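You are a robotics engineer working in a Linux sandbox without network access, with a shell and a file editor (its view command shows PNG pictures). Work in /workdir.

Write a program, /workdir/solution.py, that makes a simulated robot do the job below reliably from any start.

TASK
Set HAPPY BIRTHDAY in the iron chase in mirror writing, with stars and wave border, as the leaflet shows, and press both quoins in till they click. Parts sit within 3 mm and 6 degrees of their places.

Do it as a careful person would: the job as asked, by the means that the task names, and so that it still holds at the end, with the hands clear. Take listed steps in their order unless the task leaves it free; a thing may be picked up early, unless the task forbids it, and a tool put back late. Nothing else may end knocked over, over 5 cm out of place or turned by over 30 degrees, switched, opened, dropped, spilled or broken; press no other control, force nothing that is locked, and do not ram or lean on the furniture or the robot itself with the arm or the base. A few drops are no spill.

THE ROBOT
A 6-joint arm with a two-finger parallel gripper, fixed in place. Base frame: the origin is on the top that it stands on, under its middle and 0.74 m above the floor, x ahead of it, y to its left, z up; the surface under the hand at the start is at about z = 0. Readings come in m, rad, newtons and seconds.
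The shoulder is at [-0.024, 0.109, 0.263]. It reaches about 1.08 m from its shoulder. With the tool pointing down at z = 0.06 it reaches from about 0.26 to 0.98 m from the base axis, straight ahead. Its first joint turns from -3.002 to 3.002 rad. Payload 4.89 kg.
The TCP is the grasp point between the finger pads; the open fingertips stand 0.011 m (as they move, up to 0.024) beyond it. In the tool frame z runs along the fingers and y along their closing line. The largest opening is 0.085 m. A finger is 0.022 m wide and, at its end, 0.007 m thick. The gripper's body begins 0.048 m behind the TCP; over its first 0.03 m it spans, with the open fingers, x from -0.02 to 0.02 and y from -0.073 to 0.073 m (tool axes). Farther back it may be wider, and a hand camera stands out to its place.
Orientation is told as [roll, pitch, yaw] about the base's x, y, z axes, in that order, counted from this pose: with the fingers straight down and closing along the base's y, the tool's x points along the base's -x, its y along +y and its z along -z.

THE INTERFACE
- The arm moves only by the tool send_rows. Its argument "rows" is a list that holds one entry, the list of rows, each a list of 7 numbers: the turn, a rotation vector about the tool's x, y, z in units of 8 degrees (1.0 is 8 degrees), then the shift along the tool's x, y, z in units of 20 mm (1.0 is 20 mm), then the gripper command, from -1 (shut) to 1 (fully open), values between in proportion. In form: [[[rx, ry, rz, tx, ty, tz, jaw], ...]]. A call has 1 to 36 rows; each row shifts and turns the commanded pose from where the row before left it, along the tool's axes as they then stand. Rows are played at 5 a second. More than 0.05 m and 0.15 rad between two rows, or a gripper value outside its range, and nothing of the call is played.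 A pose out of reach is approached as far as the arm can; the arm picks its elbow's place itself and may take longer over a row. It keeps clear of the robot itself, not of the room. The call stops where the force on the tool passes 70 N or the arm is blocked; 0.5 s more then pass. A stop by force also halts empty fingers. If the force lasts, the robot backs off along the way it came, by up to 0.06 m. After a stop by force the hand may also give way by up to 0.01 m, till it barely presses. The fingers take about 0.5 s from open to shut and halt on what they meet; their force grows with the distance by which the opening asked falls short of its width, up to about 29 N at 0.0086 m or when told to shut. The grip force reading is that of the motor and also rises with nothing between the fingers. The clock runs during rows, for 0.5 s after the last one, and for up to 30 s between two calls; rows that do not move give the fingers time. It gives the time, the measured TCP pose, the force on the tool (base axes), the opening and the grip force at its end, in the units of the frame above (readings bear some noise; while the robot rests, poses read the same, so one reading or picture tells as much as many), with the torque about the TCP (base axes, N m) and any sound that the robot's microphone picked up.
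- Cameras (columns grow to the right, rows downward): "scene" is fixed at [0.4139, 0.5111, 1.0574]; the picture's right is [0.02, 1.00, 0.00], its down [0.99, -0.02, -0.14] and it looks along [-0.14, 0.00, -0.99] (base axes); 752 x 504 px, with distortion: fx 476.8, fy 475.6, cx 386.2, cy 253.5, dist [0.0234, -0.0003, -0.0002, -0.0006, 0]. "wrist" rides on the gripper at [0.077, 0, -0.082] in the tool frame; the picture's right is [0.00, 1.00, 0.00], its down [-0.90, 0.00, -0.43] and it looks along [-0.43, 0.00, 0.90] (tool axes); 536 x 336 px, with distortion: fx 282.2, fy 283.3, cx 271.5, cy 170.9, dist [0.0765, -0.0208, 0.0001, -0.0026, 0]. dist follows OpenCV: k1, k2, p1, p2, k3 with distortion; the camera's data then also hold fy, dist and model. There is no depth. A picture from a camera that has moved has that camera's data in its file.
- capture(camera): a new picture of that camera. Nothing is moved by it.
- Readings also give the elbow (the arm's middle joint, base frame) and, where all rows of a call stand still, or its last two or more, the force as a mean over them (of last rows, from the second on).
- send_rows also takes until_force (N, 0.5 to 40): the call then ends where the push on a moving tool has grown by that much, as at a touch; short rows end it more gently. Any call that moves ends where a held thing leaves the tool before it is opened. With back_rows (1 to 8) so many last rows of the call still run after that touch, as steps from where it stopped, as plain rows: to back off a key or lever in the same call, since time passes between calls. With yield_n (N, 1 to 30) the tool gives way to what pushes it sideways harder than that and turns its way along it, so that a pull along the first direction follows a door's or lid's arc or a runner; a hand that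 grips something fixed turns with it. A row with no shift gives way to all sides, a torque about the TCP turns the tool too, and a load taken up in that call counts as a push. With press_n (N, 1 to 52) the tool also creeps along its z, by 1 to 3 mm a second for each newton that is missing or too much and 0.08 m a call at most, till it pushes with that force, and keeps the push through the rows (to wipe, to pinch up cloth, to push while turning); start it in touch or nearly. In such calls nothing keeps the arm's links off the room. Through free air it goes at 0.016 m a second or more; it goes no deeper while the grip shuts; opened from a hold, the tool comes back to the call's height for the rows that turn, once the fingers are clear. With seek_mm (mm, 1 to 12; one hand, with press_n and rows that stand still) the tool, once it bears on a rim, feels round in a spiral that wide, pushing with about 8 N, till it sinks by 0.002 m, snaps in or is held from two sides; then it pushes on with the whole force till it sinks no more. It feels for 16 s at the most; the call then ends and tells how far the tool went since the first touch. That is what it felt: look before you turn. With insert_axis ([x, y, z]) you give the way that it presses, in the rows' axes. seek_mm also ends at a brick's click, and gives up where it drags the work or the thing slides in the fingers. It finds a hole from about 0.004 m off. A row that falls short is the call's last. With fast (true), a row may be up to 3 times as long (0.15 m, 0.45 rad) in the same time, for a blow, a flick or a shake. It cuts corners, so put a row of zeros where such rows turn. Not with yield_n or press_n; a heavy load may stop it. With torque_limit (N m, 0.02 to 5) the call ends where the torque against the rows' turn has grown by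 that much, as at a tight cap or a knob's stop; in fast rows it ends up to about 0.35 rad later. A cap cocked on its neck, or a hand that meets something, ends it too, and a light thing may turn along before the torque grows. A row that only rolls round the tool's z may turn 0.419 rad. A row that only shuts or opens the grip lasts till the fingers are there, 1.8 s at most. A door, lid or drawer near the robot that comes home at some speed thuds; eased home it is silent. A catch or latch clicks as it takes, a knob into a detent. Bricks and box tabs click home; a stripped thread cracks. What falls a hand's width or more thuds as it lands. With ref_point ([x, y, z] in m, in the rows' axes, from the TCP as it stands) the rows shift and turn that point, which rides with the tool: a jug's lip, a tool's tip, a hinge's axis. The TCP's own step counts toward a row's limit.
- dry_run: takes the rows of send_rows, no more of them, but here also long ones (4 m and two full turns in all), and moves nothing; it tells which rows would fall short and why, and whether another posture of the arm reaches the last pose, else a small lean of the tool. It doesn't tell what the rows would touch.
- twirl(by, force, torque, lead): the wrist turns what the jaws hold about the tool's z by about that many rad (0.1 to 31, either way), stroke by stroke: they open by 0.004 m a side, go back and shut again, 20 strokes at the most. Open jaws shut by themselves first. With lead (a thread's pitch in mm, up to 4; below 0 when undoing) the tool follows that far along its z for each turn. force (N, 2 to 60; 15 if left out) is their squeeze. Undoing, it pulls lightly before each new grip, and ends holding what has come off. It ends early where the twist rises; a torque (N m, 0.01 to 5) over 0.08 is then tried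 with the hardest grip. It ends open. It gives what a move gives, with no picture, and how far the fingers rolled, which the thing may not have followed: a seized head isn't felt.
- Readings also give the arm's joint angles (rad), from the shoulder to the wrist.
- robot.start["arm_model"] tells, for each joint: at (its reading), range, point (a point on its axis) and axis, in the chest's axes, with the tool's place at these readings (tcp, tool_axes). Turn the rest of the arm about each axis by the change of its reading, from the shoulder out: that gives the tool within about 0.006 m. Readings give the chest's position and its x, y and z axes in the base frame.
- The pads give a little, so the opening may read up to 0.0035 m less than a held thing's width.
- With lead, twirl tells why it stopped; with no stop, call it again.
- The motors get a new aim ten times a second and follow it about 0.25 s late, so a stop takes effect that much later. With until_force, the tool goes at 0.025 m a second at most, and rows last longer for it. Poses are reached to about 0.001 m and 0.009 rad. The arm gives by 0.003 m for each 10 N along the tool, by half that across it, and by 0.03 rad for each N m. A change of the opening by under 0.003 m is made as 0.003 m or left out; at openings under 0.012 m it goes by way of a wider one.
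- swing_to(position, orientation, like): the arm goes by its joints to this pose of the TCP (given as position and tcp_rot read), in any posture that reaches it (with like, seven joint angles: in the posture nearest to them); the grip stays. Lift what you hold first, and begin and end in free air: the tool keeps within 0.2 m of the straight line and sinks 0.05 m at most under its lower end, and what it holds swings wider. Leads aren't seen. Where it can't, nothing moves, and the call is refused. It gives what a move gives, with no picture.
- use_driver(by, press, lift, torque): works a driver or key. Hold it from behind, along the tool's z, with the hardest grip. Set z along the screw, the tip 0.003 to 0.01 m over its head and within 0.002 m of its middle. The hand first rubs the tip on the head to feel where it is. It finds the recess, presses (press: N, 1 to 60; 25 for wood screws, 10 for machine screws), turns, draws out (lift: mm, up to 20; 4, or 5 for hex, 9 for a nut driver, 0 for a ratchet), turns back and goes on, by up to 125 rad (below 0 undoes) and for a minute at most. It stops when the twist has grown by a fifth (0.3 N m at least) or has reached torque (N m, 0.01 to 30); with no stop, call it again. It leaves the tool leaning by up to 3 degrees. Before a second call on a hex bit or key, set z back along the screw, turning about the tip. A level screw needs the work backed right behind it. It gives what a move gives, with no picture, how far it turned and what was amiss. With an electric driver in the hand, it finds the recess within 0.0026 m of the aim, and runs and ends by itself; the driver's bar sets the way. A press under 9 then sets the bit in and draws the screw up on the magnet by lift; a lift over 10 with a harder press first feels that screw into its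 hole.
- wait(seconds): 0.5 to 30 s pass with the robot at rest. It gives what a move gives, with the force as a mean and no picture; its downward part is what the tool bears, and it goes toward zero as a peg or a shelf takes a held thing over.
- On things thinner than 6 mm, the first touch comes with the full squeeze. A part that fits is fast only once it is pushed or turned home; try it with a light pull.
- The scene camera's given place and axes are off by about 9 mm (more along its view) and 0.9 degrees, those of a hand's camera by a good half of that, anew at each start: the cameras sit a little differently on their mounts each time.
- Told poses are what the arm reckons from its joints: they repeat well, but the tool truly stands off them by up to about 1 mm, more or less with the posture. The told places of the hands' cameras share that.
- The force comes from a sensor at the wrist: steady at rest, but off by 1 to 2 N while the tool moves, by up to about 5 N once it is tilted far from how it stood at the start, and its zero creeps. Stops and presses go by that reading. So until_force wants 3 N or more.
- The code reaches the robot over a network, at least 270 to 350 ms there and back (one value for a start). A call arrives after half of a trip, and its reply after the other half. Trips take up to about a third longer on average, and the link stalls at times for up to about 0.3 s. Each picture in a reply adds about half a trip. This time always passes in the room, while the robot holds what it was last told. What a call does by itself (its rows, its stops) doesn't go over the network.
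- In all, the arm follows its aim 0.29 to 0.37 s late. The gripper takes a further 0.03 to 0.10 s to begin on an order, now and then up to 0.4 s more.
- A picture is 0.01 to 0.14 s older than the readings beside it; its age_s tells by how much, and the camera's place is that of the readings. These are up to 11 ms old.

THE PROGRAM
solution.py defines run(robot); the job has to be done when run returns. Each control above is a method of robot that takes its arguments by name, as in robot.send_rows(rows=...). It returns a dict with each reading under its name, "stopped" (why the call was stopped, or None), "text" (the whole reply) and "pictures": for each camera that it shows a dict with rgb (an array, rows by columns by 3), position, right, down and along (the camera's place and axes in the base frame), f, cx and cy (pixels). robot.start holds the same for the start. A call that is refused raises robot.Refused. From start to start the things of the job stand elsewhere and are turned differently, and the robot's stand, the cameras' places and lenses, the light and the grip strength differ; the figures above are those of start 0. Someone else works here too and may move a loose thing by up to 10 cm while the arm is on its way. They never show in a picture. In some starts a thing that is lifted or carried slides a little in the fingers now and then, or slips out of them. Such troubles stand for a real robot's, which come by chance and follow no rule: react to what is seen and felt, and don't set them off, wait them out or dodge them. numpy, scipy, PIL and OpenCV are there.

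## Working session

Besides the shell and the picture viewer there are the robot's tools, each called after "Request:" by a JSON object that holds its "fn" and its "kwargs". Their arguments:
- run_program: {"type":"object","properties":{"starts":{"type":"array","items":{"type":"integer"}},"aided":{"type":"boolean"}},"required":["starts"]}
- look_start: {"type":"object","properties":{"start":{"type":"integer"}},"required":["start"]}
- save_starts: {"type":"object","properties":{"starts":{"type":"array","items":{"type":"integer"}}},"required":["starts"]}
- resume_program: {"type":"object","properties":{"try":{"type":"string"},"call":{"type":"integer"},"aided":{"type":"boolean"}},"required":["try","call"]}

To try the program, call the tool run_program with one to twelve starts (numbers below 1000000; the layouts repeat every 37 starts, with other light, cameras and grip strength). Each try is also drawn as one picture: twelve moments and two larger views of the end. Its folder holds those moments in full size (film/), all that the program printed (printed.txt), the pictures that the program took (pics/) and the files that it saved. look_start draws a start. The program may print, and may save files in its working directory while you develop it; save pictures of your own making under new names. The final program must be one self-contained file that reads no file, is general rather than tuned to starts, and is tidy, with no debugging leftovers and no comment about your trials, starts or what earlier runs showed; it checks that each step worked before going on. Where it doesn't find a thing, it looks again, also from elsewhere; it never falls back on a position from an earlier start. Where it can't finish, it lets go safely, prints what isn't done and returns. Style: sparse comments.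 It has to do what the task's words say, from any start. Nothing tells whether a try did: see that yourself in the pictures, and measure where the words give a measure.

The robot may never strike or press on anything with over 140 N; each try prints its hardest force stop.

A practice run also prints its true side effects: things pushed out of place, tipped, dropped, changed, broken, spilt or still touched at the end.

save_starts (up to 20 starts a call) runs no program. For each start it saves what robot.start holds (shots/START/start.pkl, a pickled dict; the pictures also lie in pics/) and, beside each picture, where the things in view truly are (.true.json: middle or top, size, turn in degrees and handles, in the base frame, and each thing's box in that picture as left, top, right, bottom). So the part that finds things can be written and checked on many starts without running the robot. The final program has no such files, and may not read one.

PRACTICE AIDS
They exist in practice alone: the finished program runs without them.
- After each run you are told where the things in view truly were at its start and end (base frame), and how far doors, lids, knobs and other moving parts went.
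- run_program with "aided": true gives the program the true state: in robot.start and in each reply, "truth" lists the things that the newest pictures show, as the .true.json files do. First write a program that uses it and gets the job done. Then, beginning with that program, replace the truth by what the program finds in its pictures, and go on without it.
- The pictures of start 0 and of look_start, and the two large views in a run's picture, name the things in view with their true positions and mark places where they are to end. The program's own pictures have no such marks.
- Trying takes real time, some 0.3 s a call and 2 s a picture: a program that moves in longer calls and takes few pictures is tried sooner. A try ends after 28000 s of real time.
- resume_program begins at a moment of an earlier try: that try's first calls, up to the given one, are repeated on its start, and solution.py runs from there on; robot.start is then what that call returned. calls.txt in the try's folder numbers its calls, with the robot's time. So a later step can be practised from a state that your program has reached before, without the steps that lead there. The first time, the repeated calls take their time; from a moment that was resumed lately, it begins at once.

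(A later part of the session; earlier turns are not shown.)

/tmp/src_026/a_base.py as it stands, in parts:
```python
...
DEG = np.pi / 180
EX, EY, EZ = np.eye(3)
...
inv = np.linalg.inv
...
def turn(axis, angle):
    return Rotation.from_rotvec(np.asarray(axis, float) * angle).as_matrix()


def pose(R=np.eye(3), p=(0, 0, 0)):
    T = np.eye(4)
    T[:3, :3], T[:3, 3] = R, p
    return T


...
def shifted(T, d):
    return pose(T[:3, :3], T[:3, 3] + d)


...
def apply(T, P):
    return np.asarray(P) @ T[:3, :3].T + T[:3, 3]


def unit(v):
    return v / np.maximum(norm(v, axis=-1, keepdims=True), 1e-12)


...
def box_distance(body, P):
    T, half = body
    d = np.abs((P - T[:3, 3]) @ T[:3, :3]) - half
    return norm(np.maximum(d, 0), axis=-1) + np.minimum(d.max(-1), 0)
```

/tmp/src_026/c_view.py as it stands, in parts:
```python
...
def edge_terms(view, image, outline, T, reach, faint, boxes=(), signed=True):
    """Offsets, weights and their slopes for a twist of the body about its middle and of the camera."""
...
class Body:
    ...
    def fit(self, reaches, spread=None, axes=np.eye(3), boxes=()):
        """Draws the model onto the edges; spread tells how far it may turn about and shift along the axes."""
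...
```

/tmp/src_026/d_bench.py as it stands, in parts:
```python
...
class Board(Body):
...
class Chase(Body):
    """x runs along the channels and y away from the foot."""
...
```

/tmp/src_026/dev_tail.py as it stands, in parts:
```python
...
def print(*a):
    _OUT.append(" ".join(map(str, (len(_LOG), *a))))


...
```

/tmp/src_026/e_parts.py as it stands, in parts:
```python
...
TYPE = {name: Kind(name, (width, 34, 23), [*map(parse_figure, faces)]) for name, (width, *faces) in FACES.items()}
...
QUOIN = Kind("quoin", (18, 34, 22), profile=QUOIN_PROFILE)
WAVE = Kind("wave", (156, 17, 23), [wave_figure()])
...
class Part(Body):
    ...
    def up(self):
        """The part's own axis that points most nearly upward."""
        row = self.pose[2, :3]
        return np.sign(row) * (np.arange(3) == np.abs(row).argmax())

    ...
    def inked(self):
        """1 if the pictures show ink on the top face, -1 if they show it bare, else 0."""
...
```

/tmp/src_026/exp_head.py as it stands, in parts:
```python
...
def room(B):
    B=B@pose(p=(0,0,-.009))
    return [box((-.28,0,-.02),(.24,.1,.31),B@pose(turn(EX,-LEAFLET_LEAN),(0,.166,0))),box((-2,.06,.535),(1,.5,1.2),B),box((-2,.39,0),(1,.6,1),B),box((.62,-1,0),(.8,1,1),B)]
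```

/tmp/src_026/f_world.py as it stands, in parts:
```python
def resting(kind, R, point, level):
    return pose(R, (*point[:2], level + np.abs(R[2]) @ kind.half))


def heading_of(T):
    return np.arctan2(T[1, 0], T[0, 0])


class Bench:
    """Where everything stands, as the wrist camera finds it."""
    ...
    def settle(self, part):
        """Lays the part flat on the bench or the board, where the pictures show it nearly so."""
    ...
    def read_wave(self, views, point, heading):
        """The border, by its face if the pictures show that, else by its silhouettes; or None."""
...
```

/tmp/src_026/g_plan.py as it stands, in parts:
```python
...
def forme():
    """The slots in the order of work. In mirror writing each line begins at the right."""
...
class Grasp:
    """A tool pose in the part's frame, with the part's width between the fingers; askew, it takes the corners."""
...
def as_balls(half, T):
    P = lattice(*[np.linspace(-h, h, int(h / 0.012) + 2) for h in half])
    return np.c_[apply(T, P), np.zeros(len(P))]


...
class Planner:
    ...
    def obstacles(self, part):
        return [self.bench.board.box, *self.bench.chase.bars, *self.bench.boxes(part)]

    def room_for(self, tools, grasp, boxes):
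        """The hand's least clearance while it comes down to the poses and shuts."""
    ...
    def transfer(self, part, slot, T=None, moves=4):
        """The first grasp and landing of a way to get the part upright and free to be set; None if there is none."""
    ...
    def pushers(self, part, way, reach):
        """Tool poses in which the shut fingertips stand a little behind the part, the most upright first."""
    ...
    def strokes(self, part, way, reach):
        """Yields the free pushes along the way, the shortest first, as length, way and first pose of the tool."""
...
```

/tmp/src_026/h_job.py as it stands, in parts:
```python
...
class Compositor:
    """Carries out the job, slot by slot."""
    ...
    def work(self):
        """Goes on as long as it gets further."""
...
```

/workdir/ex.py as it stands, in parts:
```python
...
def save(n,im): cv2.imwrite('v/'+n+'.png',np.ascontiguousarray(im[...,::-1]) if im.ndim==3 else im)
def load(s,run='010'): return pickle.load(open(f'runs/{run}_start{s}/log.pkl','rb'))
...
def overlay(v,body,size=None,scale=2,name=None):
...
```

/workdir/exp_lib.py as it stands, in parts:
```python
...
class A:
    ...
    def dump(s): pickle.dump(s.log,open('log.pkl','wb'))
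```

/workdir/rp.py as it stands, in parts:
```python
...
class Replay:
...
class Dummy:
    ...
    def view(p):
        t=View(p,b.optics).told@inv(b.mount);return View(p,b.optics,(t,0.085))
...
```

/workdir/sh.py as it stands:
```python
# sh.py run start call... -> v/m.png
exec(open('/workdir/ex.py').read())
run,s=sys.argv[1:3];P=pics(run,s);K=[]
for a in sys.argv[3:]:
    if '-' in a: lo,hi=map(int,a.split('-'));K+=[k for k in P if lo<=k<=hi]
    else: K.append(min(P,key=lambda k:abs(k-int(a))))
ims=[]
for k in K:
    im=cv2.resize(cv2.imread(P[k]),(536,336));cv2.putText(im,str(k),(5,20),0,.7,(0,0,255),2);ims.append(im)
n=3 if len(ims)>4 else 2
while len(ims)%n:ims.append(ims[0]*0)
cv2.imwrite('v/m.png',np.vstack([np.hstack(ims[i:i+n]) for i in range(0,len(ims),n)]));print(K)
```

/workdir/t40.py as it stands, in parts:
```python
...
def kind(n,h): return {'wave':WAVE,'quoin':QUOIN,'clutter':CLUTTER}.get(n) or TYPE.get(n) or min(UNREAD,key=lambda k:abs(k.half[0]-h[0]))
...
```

View /workdir/v/m.png

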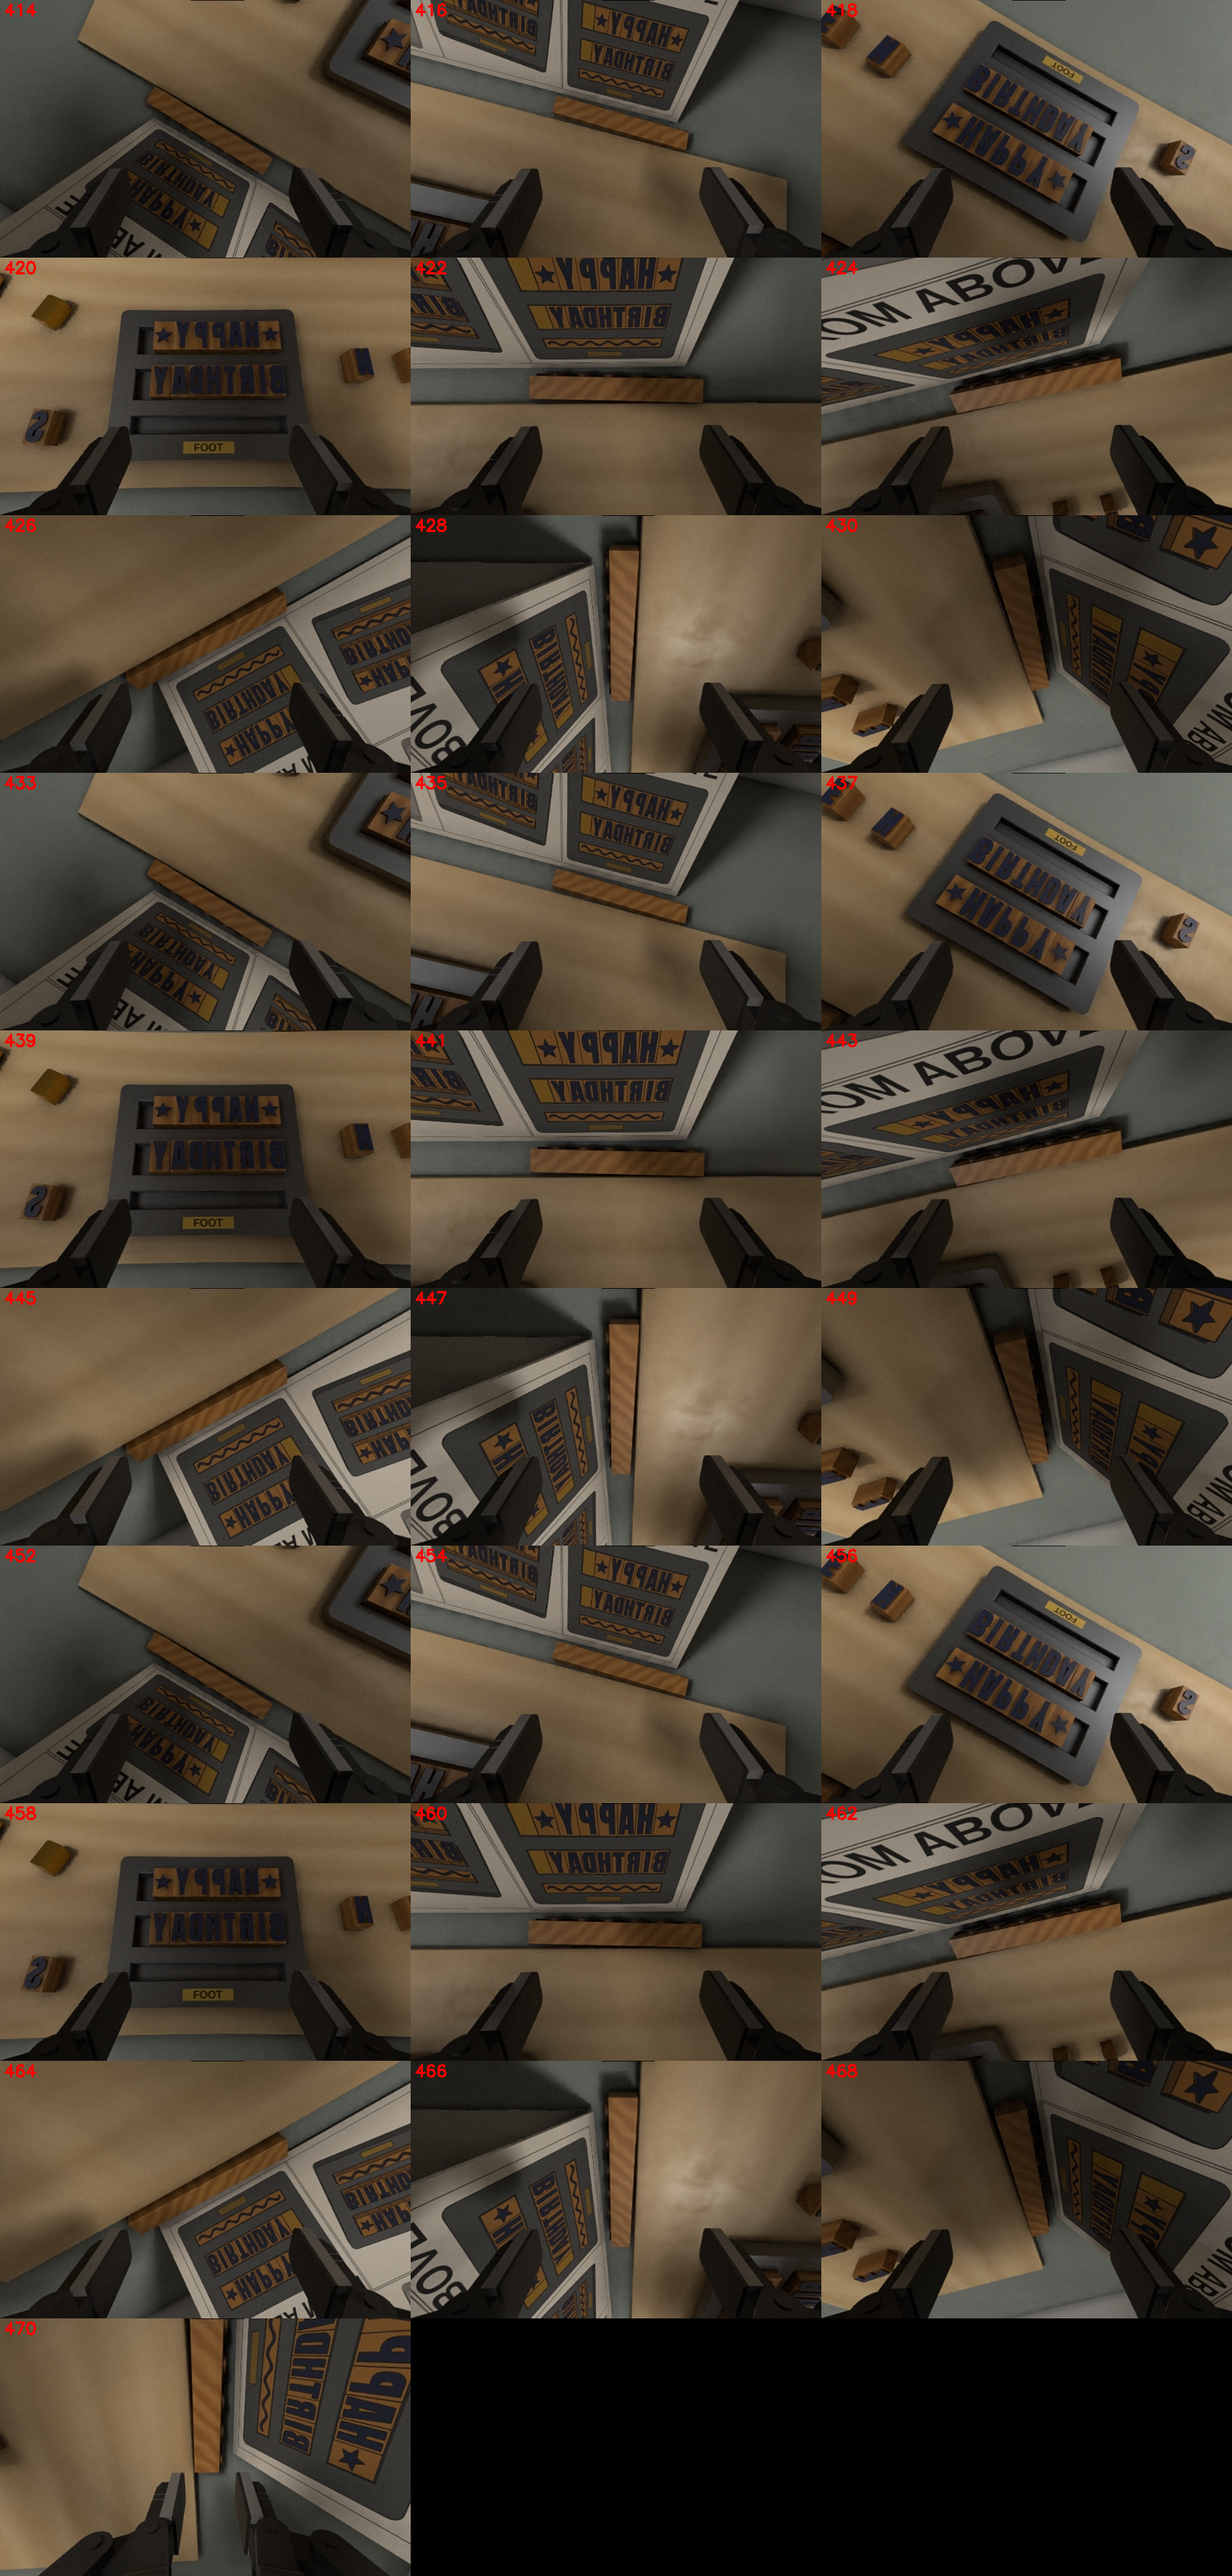

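```bash
cd /workdir && export OMP_NUM_THREADS=1 && cat > t57.py <<'EOF'
exec(open('/workdir/rp.py').read())
# replay with snapshots at given calls
run,s=sys.argv[1],int(sys.argv[2]);stops=[int(a) for a in sys.argv[3:]]
r=Replay(run,s,max(stops)+1);job=Compositor(r)
import copy
orig=Replay.__getattr__
def ga(self,name):
    f=orig(self,name)
    def call(**k):
        if self.i in stops:
            job.arm.robot=None;sb=job.setbacks;job.setbacks=None
            pickle.dump(job,open(f'/tmp/j{s}_{self.i}.pkl','wb'));job.arm.robot=self;job.setbacks=sb
        return f(**k)
    return call
Replay.__getattr__=ga
try: job.work()
except Stop: pass
print(r.i)
EOF
SRC=/tmp/src_026 python3 t57.py 026 321 411 430 449 468 > o1.txt 2>&1 &
SRC=/tmp/src_026 python3 t57.py 026 309 256 258 263 264 304 > o2.txt 2>&1; wait; cat o1.txt o2.txt; python3 sh.py 026 309 258 263 275 305
```

```text
Looking again: 'wave' cannot be taken where it lies
Looking again: 'wave' cannot be taken where it lies
Looking again: 'wave' cannot be taken where it lies
469
Looking again: something is in the way of putting a part down
Looking again: something is in the way of putting a part down
Looking again: something is in the way of putting a part down
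305
[258, 263, 275, 305]
```

View /workdir/v/m.png

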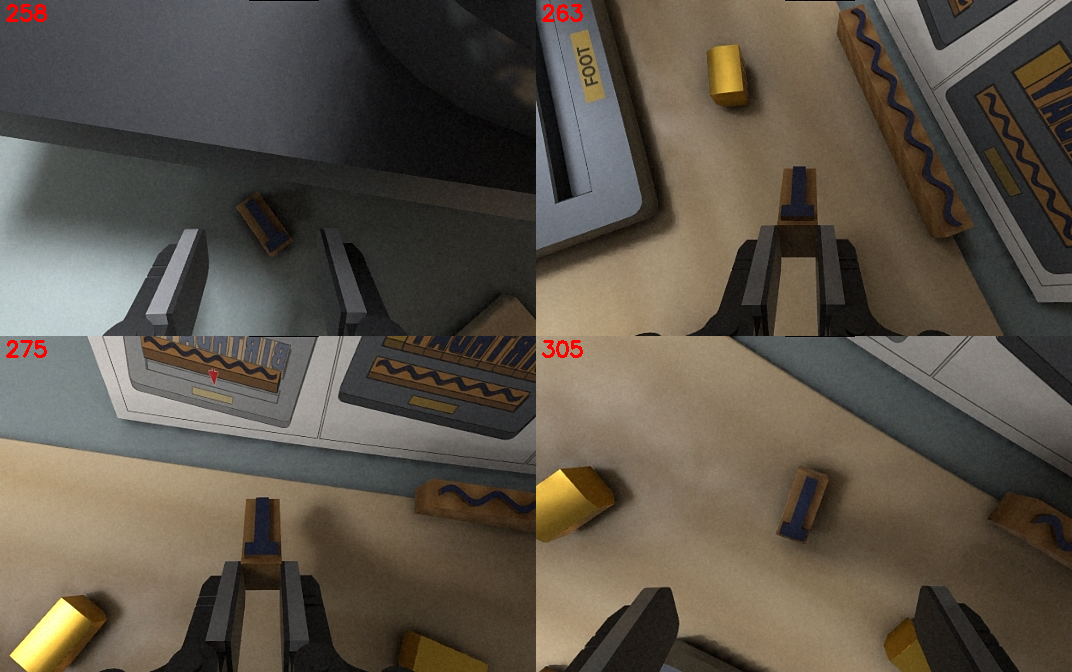

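```bash
cd /workdir && export OMP_NUM_THREADS=1 && cat > t58.py <<'EOF'
exec(open('/workdir/rp.py').read())
job=pickle.load(open('/tmp/j321_411.pkl','rb'))
K={k.name:k for k in [*TYPE.values(),QUOIN,WAVE]}
for p in job.bench.parts: p.kind=K.get(p.kind.name,p.kind)
b=job.bench;pl=job.planner;B=b.board.pose
w=[p for p in b.loose if p.kind is WAVE][0];sl=forme()[-3]
print(inv(B)@w.pose, w.flat,w.sure)
print('leaflet',inv(B)@job.arm.room[0][0],job.arm.room[0][1],len(job.arm.shunned))
body=as_balls(w.half-0.002,w.pose)[:,:3]
print('gaps',[round(box_distance(o,body).min()*1e3,1) for o in [b.board.box,job.arm.room[0]]])
for s in (1,-1):
    way=unit(w.pose[:3,0]*(s,s,0));print(B[:3,:3].T@way,[(l,(B[:3,:3].T@t[:3,2]).round(2).tolist()) for l,_,t in pl.strokes(w,way,w.half[0])])
    tools=pl.pushers(w,way,w.half[0]);print(np.sort(pl.room_for(tools,Grasp(None,0,0),[w.box,*pl.obstacles(w)]))[::-1][:8]*1e3)
    print([[round(box_distance(o,body+way*d).min()*1e3,1) for o in [b.board.box,job.arm.room[0]]] for d in (0,.03,.06,.12)])
for d in (0,.005,.01,.015,.03):
    print(d,bool(pl.transfer(w,sl,shifted(w.pose,B[:3,0]*d))))
EOF
python3 t58.py
cat > t59.py <<'EOF'
exec(open('/workdir/rp.py').read())
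for n in (430,449,468):
    job=pickle.load(open(f'/tmp/j321_{n}.pkl','rb'));b=job.bench;B=b.board.pose
    V=b.views[-5:];point=apply(B,(.174,.16,.007));heading=heading_of(B)
    for boxes in ((),[b.board.box],[b.board.box,job.arm.room[0]]):
        out=[]
        for a in np.arange(0,360,30):
            p=Part(WAVE.blank,resting(WAVE,turn(EZ,heading)@turn(EX,a*DEG),point,0),V).fit((8,7,6,4,3),boxes=boxes);e=p.edges
            b.settle(p.fit((3,2,2),boxes=boxes));q=inv(B)@p.pose
            ag=np.mean([Part(p.kind,p.pose,[v]).fit((2,1.5,1),[1e-4]*3+[5e-4]*3,boxes=boxes).edges for v in V])
            out.append(f"{np.degrees(np.arctan2(q[2,1],q[1,1])):.0f}{'F'*bool(p.flat)}:{e:.2f}/{ag:.2f}/{p.inked():.1f}")
        print(n,len(boxes),*out)
EOF
python3 t59.py
```

```text
[[-1.     0.005 -0.005  0.174]
 [ 0.007  0.765 -0.644  0.157]
 [ 0.    -0.644 -0.765  0.004]
 [ 0.     0.     0.     1.   ]] False False
leaflet [[ 1.    -0.005  0.008  0.028]
 [ 0.01   0.5   -0.866  0.297]
 [-0.     0.866  0.5    0.108]
 [ 0.     0.     0.     1.   ]] [0.213 0.152 0.051] 0
gaps [np.float64(0.5), np.float64(10.8)]
[-1.     0.007  0.   ] [(0.03, [0.0, 0.26, -0.97]), (0.05, [0.0, 0.26, -0.97]), (0.08, [0.0, 0.26, -0.97]), (0.12, [0.0, 0.26, -0.97]), (0.16, [0.0, 0.26, -0.97]), (0.21, [0.0, 0.26, -0.97]), (0.26, [0.0, 0.26, -0.97]), (0.31, [0.0, 0.26, -0.97]), (0.37, [0.0, 0.26, -0.97])]
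[3.697 3.697 3.364 3.364 2.575 2.575 2.085 2.085]
[[np.float64(0.5), np.float64(10.8)], [np.float64(0.7), np.float64(10.4)], [np.float64(0.9), np.float64(10.0)], [np.float64(1.3), np.float64(9.1)]]
[ 1.    -0.007 -0.   ] [(0.03, [-0.0, 0.0, -1.0]), (0.05, [-0.0, 0.0, -1.0]), (0.08, [-0.0, 0.0, -1.0]), (0.12, [-0.0, 0.0, -1.0]), (0.16, [-0.0, 0.0, -1.0]), (0.21, [0.26, -0.0, -0.97]), (0.26, [0.26, 0.25, -0.93]), (0.31, [0.5, 0.43, -0.75])]
[4.347 4.347 4.317 4.317 4.011 4.011 3.996 3.996]
[[np.float64(0.5), np.float64(10.8)], [np.float64(0.3), np.float64(11.3)], [np.float64(0.0), np.float64(11.7)], [np.float64(-0.4), np.float64(12.6)]]
0 False
0.005 False
0.01 False
0.015 False
0.03 False
430 0 0F:0.27/0.28/-0.4 30:0.51/0.46/-1.0 73:0.44/0.39/-1.0 90F:0.36/0.23/-1.0 107:0.47/0.39/-1.0 142:0.41/0.41/0.0 -180F:0.27/0.26/0.0 -148:0.51/0.38/0.0 -114:0.43/0.40/0.0 -90F:0.37/0.25/-0.4 -64:0.49/0.39/-0.9 -32:0.38/0.34/-1.0
430 1 0F:0.27/0.24/-0.4 26:0.44/0.33/-1.0 75:0.41/0.36/-1.0 90F:0.33/0.25/-1.0 90F:0.51/0.32/-1.0 149:0.33/0.34/0.0 177:0.25/0.21/0.0 -151:0.49/0.36/0.0 -90F:0.31/0.35/-0.8 -90F:0.35/0.26/-0.4 -90F:0.52/0.25/0.0 -32:0.29/0.33/-1.0
430 2 0F:0.27/0.24/-0.4 26:0.44/0.33/-1.0 75:0.41/0.36/-1.0 90F:0.33/0.25/-1.0 90F:0.51/0.32/-1.0 149:0.33/0.34/0.0 177:0.25/0.21/0.0 -151:0.49/0.36/0.0 -90F:0.31/0.35/-0.8 -90F:0.35/0.26/-0.4 -90F:0.52/0.25/0.0 -32:0.29/0.33/-1.0
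449 0 0F:0.26/0.30/-0.3 29:0.50/0.45/-1.0 60:0.42/0.41/-1.0 90F:0.38/0.28/-1.0 115:0.48/0.38/0.0 140:0.39/0.40/0.0 -180F:0.29/0.27/0.0 -148:0.51/0.40/0.0 -121:0.44/0.43/0.0 -90F:0.36/0.28/-0.5 -62:0.50/0.40/-0.9 -39:0.39/0.40/-1.0
449 1 0F:0.25/0.25/-0.2 26:0.42/0.31/-1.0 72:0.37/0.32/-1.0 90F:0.33/0.27/-1.0 90F:0.52/0.28/-1.0 139:0.30/0.31/0.0 169:0.25/0.20/0.0 -152:0.46/0.35/0.0 -104:0.29/0.34/0.0 -90F:0.33/0.27/-0.2 -75:0.54/0.46/1.0 -41:0.30/0.31/-1.0
449 2 0F:0.25/0.25/-0.2 26:0.42/0.31/-1.0 72:0.37/0.32/-1.0 90F:0.33/0.27/-1.0 90F:0.52/0.28/-1.0 139:0.30/0.31/0.0 169:0.25/0.20/0.0 -152:0.46/0.35/0.0 -104:0.29/0.34/0.0 -90F:0.33/0.27/-0.2 -75:0.54/0.46/1.0 -41:0.30/0.31/-1.0
468 0 0F:0.27/0.28/-0.4 27:0.48/0.42/-1.0 59:0.44/0.42/-0.9 90F:0.44/0.32/-1.0 115:0.45/0.39/0.0 139:0.41/0.43/0.0 -180F:0.27/0.25/0.0 -148:0.50/0.41/0.0 -118:0.43/0.42/0.0 -90F:0.44/0.26/0.0 -60:0.47/0.41/-0.9 -40:0.40/0.43/-1.0
468 1 0F:0.25/0.24/-0.3 23:0.38/0.27/-1.0 90F:0.38/0.33/-1.0 90F:0.43/0.33/-1.0 104:0.50/0.43/-1.0 150:0.34/0.32/0.0 174:0.27/0.25/0.0 -151:0.49/0.41/0.0 -90F:0.34/0.33/0.0 -90F:0.43/0.33/0.0 -74:0.51/0.43/0.6 -30:0.31/0.32/-1.0
468 2 0F:0.25/0.24/-0.3 23:0.38/0.27/-1.0 90F:0.38/0.33/-1.0 90F:0.43/0.33/-1.0 104:0.50/0.43/-1.0 150:0.34/0.32/0.0 174:0.27/0.25/0.0 -151:0.49/0.41/0.0 -90F:0.34/0.33/0.0 -90F:0.43/0.33/0.0 -74:0.51/0.43/0.6 -30:0.31/0.32/-1.0
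```

```bash
cd /workdir && export OMP_NUM_THREADS=1 && cat > t60.py <<'EOF'
exec(open('/workdir/rp.py').read())
job=pickle.load(open(f'/tmp/j321_468.pkl','rb'));b=job.bench;B=b.board.pose
V=b.views[-5:]
w=[p for p in b.loose if p.kind.name=='wave'][0];print(inv(B)@w.pose)
p=Part(WAVE.blank,w.pose,V)
rows=[]
for v in V:
    rows.append(np.hstack([overlay(v,p,(280,200),2),overlay(v,p,(280,200),2,'solid')]))
    print(Part(p.kind,p.pose,[v]).fit((2,1.5,1),[1e-4]*3+[5e-4]*3).edges)
save('m',np.vstack(rows))
EOF
python3 t60.py
```

```text
[[-1.     0.     0.021  0.174]
 [ 0.021 -0.     1.     0.16 ]
 [ 0.     1.     0.     0.004]
 [ 0.     0.     0.     1.   ]]
0.49908362329761674
0.39854296974106324
0.08247041043115397
0.1615832692074838
0.5602110110314562
```

View /workdir/v/m.png

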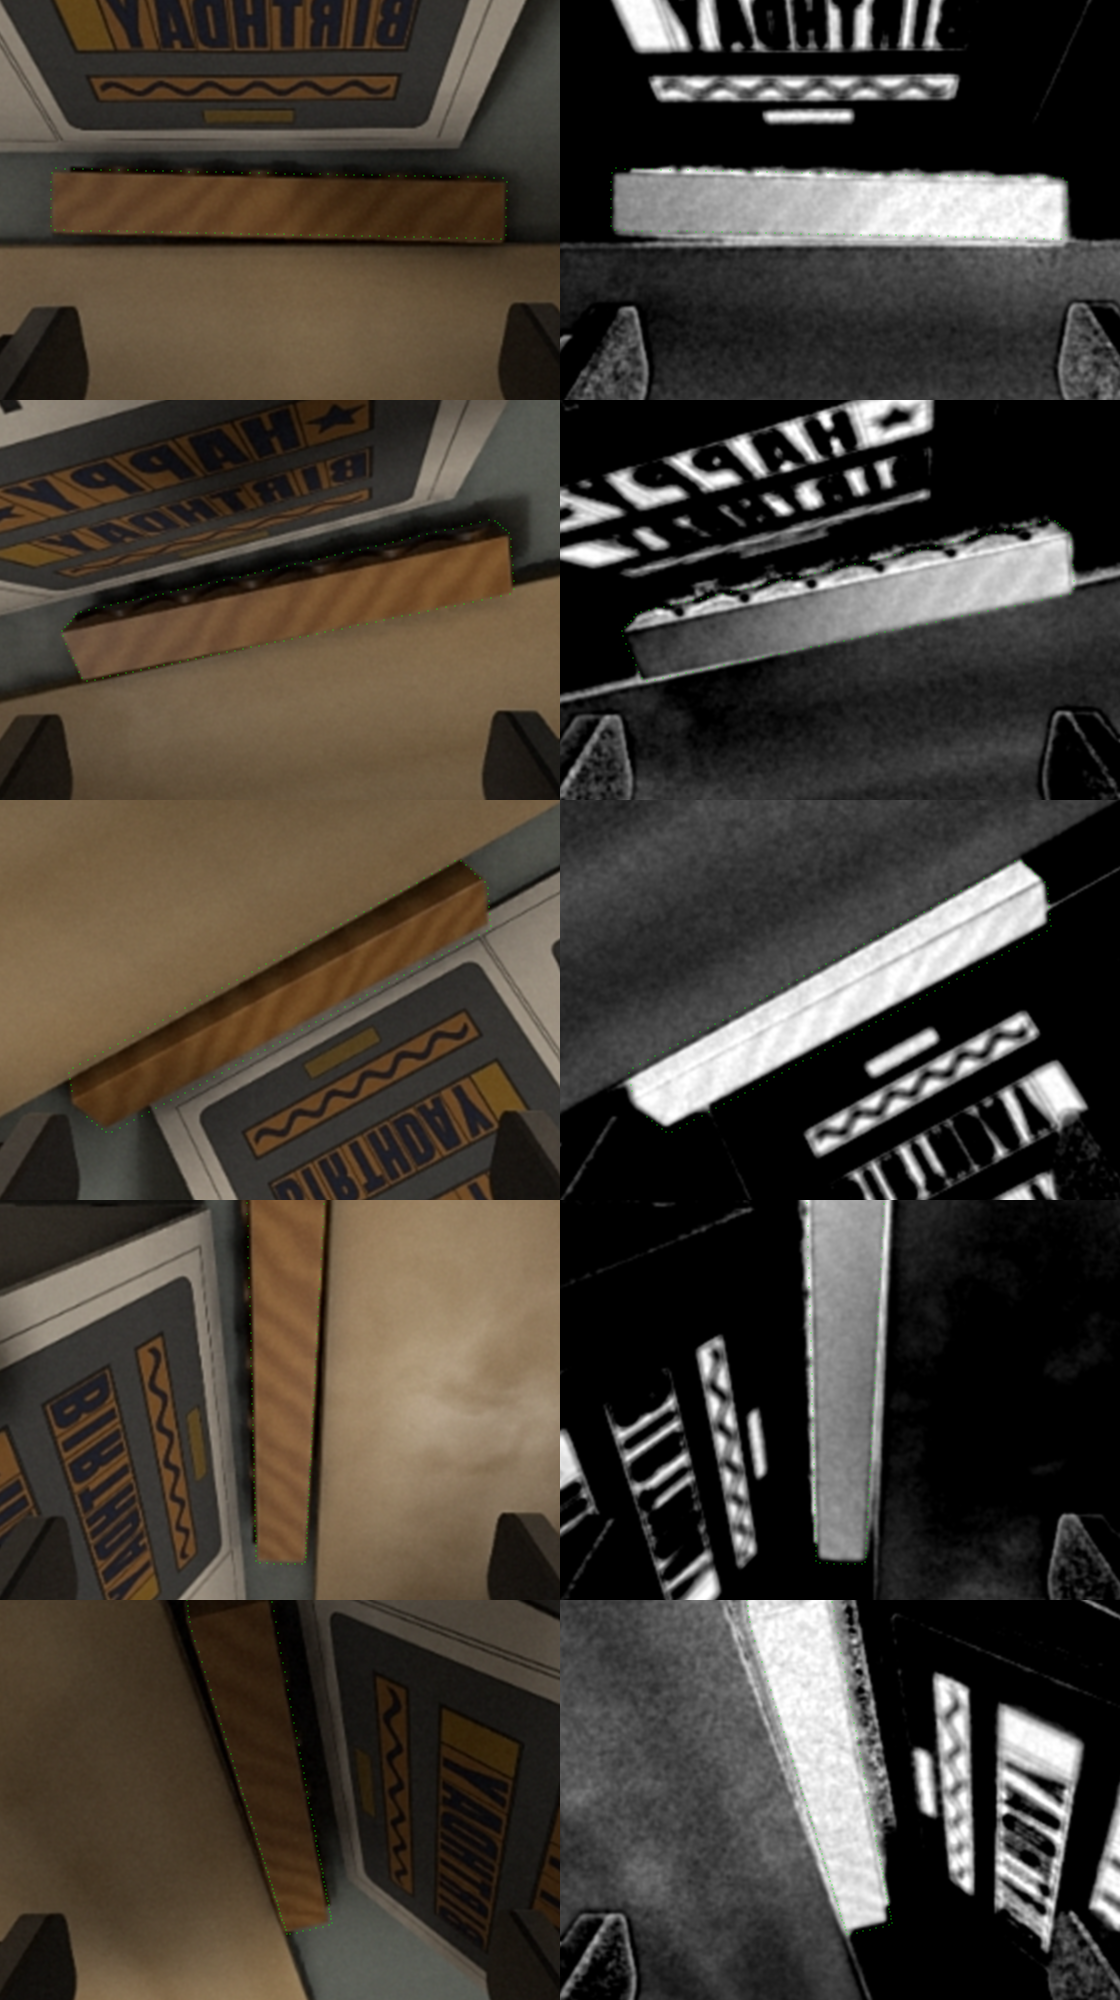

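```bash
cd /workdir && export OMP_NUM_THREADS=1 && cat > t61.py <<'EOF'
exec(open('/workdir/rp.py').read())
import copy
O=copy.copy(WAVE.outline);O.creases=0.15
class Cr(Part):
    def terms(self,view,reach,boxes):
        return [edge_terms(view,view.light,O,self.pose,reach,FAINT,boxes,signed=False)]
for n in (430,449,468):
    job=pickle.load(open(f'/tmp/j321_{n}.pkl','rb'));b=job.bench;B=b.board.pose
    V=b.views[-5:];point=apply(B,(.174,.16,.007));heading=heading_of(B)
    P=[b.settle(Part(WAVE.blank,resting(WAVE,turn(EZ,heading)@turn(EX,a*DEG),point,0),V).fit((8,7,6,4,3)).fit((3,2,2))) for a in np.arange(0,360,30)]
    for FAINT in (0.06,0.12):
      for boxes in ((),[b.board.box]):
        out=[]
        for p in P:
            c=Cr(p.kind,p.pose,V);c.flat=p.flat;c.fit((5,4,3,2,2),boxes=boxes);q=inv(B)@c.pose
            ag=np.mean([Cr(p.kind,c.pose,[v]).fit((2,1.5,1),[1e-4]*3+[5e-4]*3,boxes=boxes).edges for v in V])
            out.append(f"{np.degrees(np.arctan2(q[2,1],q[1,1])):.0f}{'F'*bool(p.flat)}:{ag:.2f}")
        print(n,FAINT,len(boxes),*out)
EOF
python3 t61.py
```

```text
430 0.06 0 0F:0.24 21:0.30 86:0.59 90F:0.60 94:0.65 141:0.29 -180F:0.26 -149:0.32 -105:0.35 -90F:0.60 -72:0.35 -30:0.28
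430 0.06 1 0F:0.21 18:0.40 86:0.61 90F:0.60 94:0.68 139:0.32 -180F:0.33 -153:0.39 -104:0.39 -90F:0.60 -74:0.39 -33:0.32
430 0.12 0 0F:0.21 17:0.41 86:0.55 90F:0.57 94:0.61 144:0.25 -180F:0.21 -150:0.28 -99:0.44 -90F:0.57 -74:0.33 -20:0.30
430 0.12 1 0F:0.19 17:0.43 86:0.56 90F:0.57 94:0.63 140:0.29 -180F:0.29 -154:0.33 -103:0.40 -90F:0.57 -76:0.36 -30:0.28
449 0.06 0 0F:0.25 17:0.46 66:0.32 90F:0.59 108:0.35 139:0.31 -180F:0.35 -148:0.34 -118:0.34 -90F:0.59 -67:0.32 -39:0.30
449 0.06 1 0F:0.23 17:0.48 67:0.36 90F:0.59 107:0.39 134:0.33 -180F:0.35 -153:0.39 -117:0.36 -90F:0.59 -71:0.35 -44:0.33
449 0.12 0 0F:0.21 17:0.42 72:0.27 90F:0.56 105:0.35 141:0.30 -180F:0.31 -149:0.29 -111:0.29 -90F:0.56 -66:0.29 -38:0.27
449 0.12 1 0F:0.19 17:0.45 73:0.33 90F:0.55 104:0.37 138:0.29 -180F:0.31 -154:0.34 -109:0.31 -90F:0.55 -73:0.32 -41:0.28
468 0.06 0 0F:0.25 18:0.46 61:0.33 90F:0.59 108:0.36 139:0.32 -180F:0.29 -148:0.34 -108:0.31 -90F:0.59 -61:0.30 -40:0.31
468 0.06 1 0F:0.24 17:0.48 60:0.37 90F:0.59 107:0.39 132:0.34 -180F:0.35 -152:0.37 -108:0.36 -90F:0.59 -69:0.33 -44:0.33
468 0.12 0 0F:0.21 18:0.42 69:0.30 90F:0.56 106:0.34 141:0.28 -180F:0.22 -149:0.29 -105:0.31 -90F:0.56 -57:0.31 -38:0.26
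468 0.12 1 0F:0.21 17:0.44 67:0.32 90F:0.55 105:0.36 134:0.29 -180F:0.30 -153:0.32 -105:0.36 -90F:0.55 -72:0.31 -43:0.28
```

```bash
cd /workdir && export OMP_NUM_THREADS=1 && ls -d /tmp/src_* && ls runs | tr '\n' ' ' && df -h /tmp | tail -1 && cat > t62.py <<'EOF'
exec(open('/workdir/rp.py').read())
import copy
os.makedirs('/tmp/wv',exist_ok=True)
for a in sys.argv[1:]:
    run,s=a.split(':');s=int(s)
    r=Replay(run,s,10**6);r.n=len(r.L);job=Compositor(r)
    orig=Bench.read_wave
    def rw(self,views,point,heading):
        out=orig(self,views,point,heading)
        if not(out and out.up[2]>0 and out.flat and out.sure):
            tr=None
            for n,k,res in r.L[:r.i][::-1]:
                t=[t for t in res.get('truth',[]) if 'wave' in t['name']] if n=='capture' else []
                if t: tr=t[0];break
            V=[]
            for v in views:
                v=copy.copy(v);v.__dict__={k:x for k,x in v.__dict__.items() if k not in('warmth','ink','solid','lettering')};V.append(v)
            pickle.dump(dict(views=V,point=point,heading=heading,board=self.board.pose,chase=self.chase.pose,truth=tr,old=out and out.pose),open(f'/tmp/wv/{run}_{s}_{r.i}_{len(views)}.pkl','wb'))
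        return out
    Bench.read_wave=rw
    try: job.work()
    except Stop: pass
    Bench.read_wave=orig
    print(a,r.i,len(r.L),flush=True)
EOF
(SRC=/tmp/src_026 python3 t62.py 026:302 026:332 > o1.txt 2>&1 &
SRC=/tmp/src_026 python3 t62.py 026:321 > o2.txt 2>&1; wait); cat o1.txt o2.txt; ls /tmp/wv | wc -l
```

```text
/tmp/src_017
/tmp/src_018
/tmp/src_020
/tmp/src_022
/tmp/src_026
/tmp/src_ctx6
/tmp/src_logs
002_start1 004_start0 005_start0 006_start0 007_start1 007_start15 007_start2 007_start22 007_start25 007_start31 007_start36 007_start4 007_start5 007_start6 007_start8 007_start9 008_start22 009_start22 010_start2 010_start22 010_start25 010_start31 010_start4 010_start5 010_start6 010_start8 011_start0 011_start3 012_start3 013_start0 013_start15 013_start2 013_start22 013_start25 013_start27 013_start31 013_start34 013_start4 013_start5 013_start6 013_start8 014_start6 015_start8 016_start25 017_start13 017_start15 017_start2 017_start25 017_start27 017_start28 017_start31 017_start36 017_start45 017_start59 017_start6 017_start9 018_start13 018_start15 018_start2 018_start27 018_start6 018_start9 019_start15 019_start2 019_start27 019_start6 020_start15 020_start18 020_start2 020_start22 020_start27 020_start9 021_start15 022_start111 022_start116 022_start123 022_start126 022_start132 022_start144 023_start149 023_start151 023_start152 023_start155 023_start158 023_start159 024_start199 024_start201 024_start202 024_start204 024_start205 024_start208 025_start246 025_start248 025_start251 025_start252 025_start254 025_start256 025_start257 026_start302 026_start309 026_start311 026_start321 026_start326 026_start332 /dev/vda        252G  7.2G   74G   9% /
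Looking again: stopped in row 4: the held thing left the tool; the commanded pose is now the measured one
Looking again: 'I' is not where it was
026:302 540 545
026:332 423 426
Looking again: 'wave' cannot be taken where it lies
Looking again: 'wave' cannot be taken where it lies
Looking again: 'wave' cannot be taken where it lies
026:321 617 622
56
```

```bash
cd /workdir && export OMP_NUM_THREADS=1 && cat > t63.py <<'EOF'
exec(open('/workdir/rp.py').read())
def cases():
    for f in sorted(glob.glob('/tmp/wv/*.pkl'),key=lambda f:[int(x) for x in os.path.basename(f)[:-4].split('_')]):
        d=pickle.load(open(f,'rb'));b=Bench.__new__(Bench);b.board=Board(d['board']);b.chase=Chase(d['chase'],[]);b.optics=d['views'][0].optics
        yield os.path.basename(f)[:-4],d,b
def say(B,T):
    if T is None:return 'None'
    q=inv(B)@T;s=np.sign(q[0,0]);return f"{np.degrees(np.arctan2(q[1,2],q[2,2])):5.0f} ({q[0,3]*1e3:6.1f} {q[1,3]*1e3:6.1f} {T[2,3]*1e3:4.1f})"
if __name__=='__main__':
  for name,d,b in cases():
    t=d['truth']
    if len(sys.argv)>1:
        p=b.read_wave(d['views'],d['point'],d['heading']);new=say(b.board.pose,p and p.pose)+(' sure' if p and p.sure else '')+(' flat' if p and p.flat else '')
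    else:new=''
    c=t and apply(inv(b.board.pose),t['centre'])*1e3
    print(name,'old',say(b.board.pose,d['old']),'new',new,'| truth',t and (c[:2].round(1).tolist(),t['centre'][2],t.get('size')),flush=True)
EOF
python3 t63.py
```

```text
026_302_51_1 old    59 (-180.8  159.9  3.3) new  | truth None
026_302_53_1 old   -98 (-171.9  159.7 18.0) new  | truth None
026_302_55_2 old   115 (-176.8  159.4 10.5) new  | truth None
026_302_57_3 old   -70 (-177.5  157.7 11.0) new  | truth None
026_302_59_4 old   115 (-176.7  159.2 10.7) new  | truth None
026_302_61_5 old  -121 (-178.8  158.1  8.4) new  | truth None
026_302_220_1 old None new  | truth None
026_302_222_1 old    75 (-180.9  161.5  5.3) new  | truth None
026_302_224_2 old   -75 (-179.9  157.8  4.1) new  | truth None
026_302_226_3 old    84 (-180.3  160.7  8.5) new  | truth None
026_302_228_4 old  -180 (-182.0  159.6 11.5) new  | truth None
026_302_230_5 old  -116 (-179.9  158.8  9.1) new  | truth None
026_302_393_2 old   -90 (-334.7  161.8  8.5) new  | truth None
026_302_395_1 old   -90 (-334.6  161.5  8.5) new  | truth None
026_302_397_2 old    90 (-335.3  163.4  8.5) new  | truth None
026_302_399_3 old    90 (-335.2  163.0  8.5) new  | truth None
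026_302_412_1 old   130 (-237.4    4.0 11.1) new  | truth None
026_302_414_2 old    90 (-239.3    1.6 17.5) new  | truth None
026_302_416_3 old    90 (-239.6    1.9 17.5) new  | truth None
026_302_440_1 old   -90 (-229.1    1.0 17.5) new  | truth None
026_302_442_2 old    90 (-237.1    2.9 17.5) new  | truth None
026_321_44_1 old    90 (  20.0  165.0  8.5) new  | truth None
026_321_46_1 old   -87 (  21.4  163.3  8.2) new  | truth None
026_321_48_2 old    90 (  19.6  165.3  8.5) new  | truth None
026_321_50_3 old    90 (  19.7  163.6  8.5) new  | truth None
026_321_365_2 old    90 ( 140.2  159.5  8.5) new  | truth None
026_321_367_1 old    72 ( 136.5  160.3  8.8) new  | truth None
026_321_369_2 old  -106 ( 140.5  158.4  7.6) new  | truth None
026_321_371_3 old  -126 ( 139.0  157.4  7.8) new  | truth None
026_321_373_4 old    90 ( 139.4  160.7  8.5) new  | truth None
026_321_386_2 old   -90 ( 174.2  156.9  8.5) new  | truth None
026_321_388_1 old   108 ( 173.0  158.9  6.9) new  | truth None
026_321_390_2 old   123 ( 174.2  158.0  6.8) new  | truth None
026_321_392_3 old  -143 ( 173.8  156.6  9.4) new  | truth None
026_321_394_4 old  -140 ( 173.5  157.1  8.6) new  | truth None
026_321_420_2 old   -90 ( 174.0  157.0  8.5) new  | truth None
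026_321_422_1 old   110 ( 172.9  159.2  6.3) new  | truth None
026_321_424_2 old   -64 ( 174.4  156.0  7.5) new  | truth None
026_321_426_3 old  -130 ( 174.3  157.0  8.1) new  | truth None
026_321_428_4 old  -137 ( 174.6  157.0  8.6) new  | truth None
026_321_430_5 old  -145 ( 173.4  157.0  8.9) new  | truth None
026_321_439_2 old   -90 ( 174.2  157.1  8.5) new  | truth None
026_321_441_1 old  -128 ( 177.7  156.7 11.0) new  | truth None
026_321_443_2 old   124 ( 173.8  157.8  6.5) new  | truth None
026_321_445_3 old  -128 ( 173.9  156.9  8.0) new  | truth None
026_321_447_4 old  -137 ( 173.8  156.9  8.4) new  | truth None
026_321_449_5 old  -139 ( 173.3  157.0  8.7) new  | truth None
026_321_458_2 old    90 ( 174.2  159.4  8.5) new  | truth None
026_321_460_1 old   153 ( 173.0  159.1  6.2) new  | truth None
026_321_462_2 old   123 ( 174.6  158.1  7.4) new  | truth None
026_321_464_3 old  -129 ( 174.2  157.0  7.9) new  | truth None
026_321_466_4 old  -140 ( 174.2  157.0  8.5) new  | truth None
026_321_468_5 old    90 ( 174.0  160.3  8.5) new  | truth None
026_321_484_1 old   -90 (  29.3 -210.3  8.5) new  | truth None
026_321_486_2 old    90 (  27.9 -209.2  8.5) new  | truth None
026_321_488_3 old    90 (  27.4 -208.7  8.5) new  | truth None
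```

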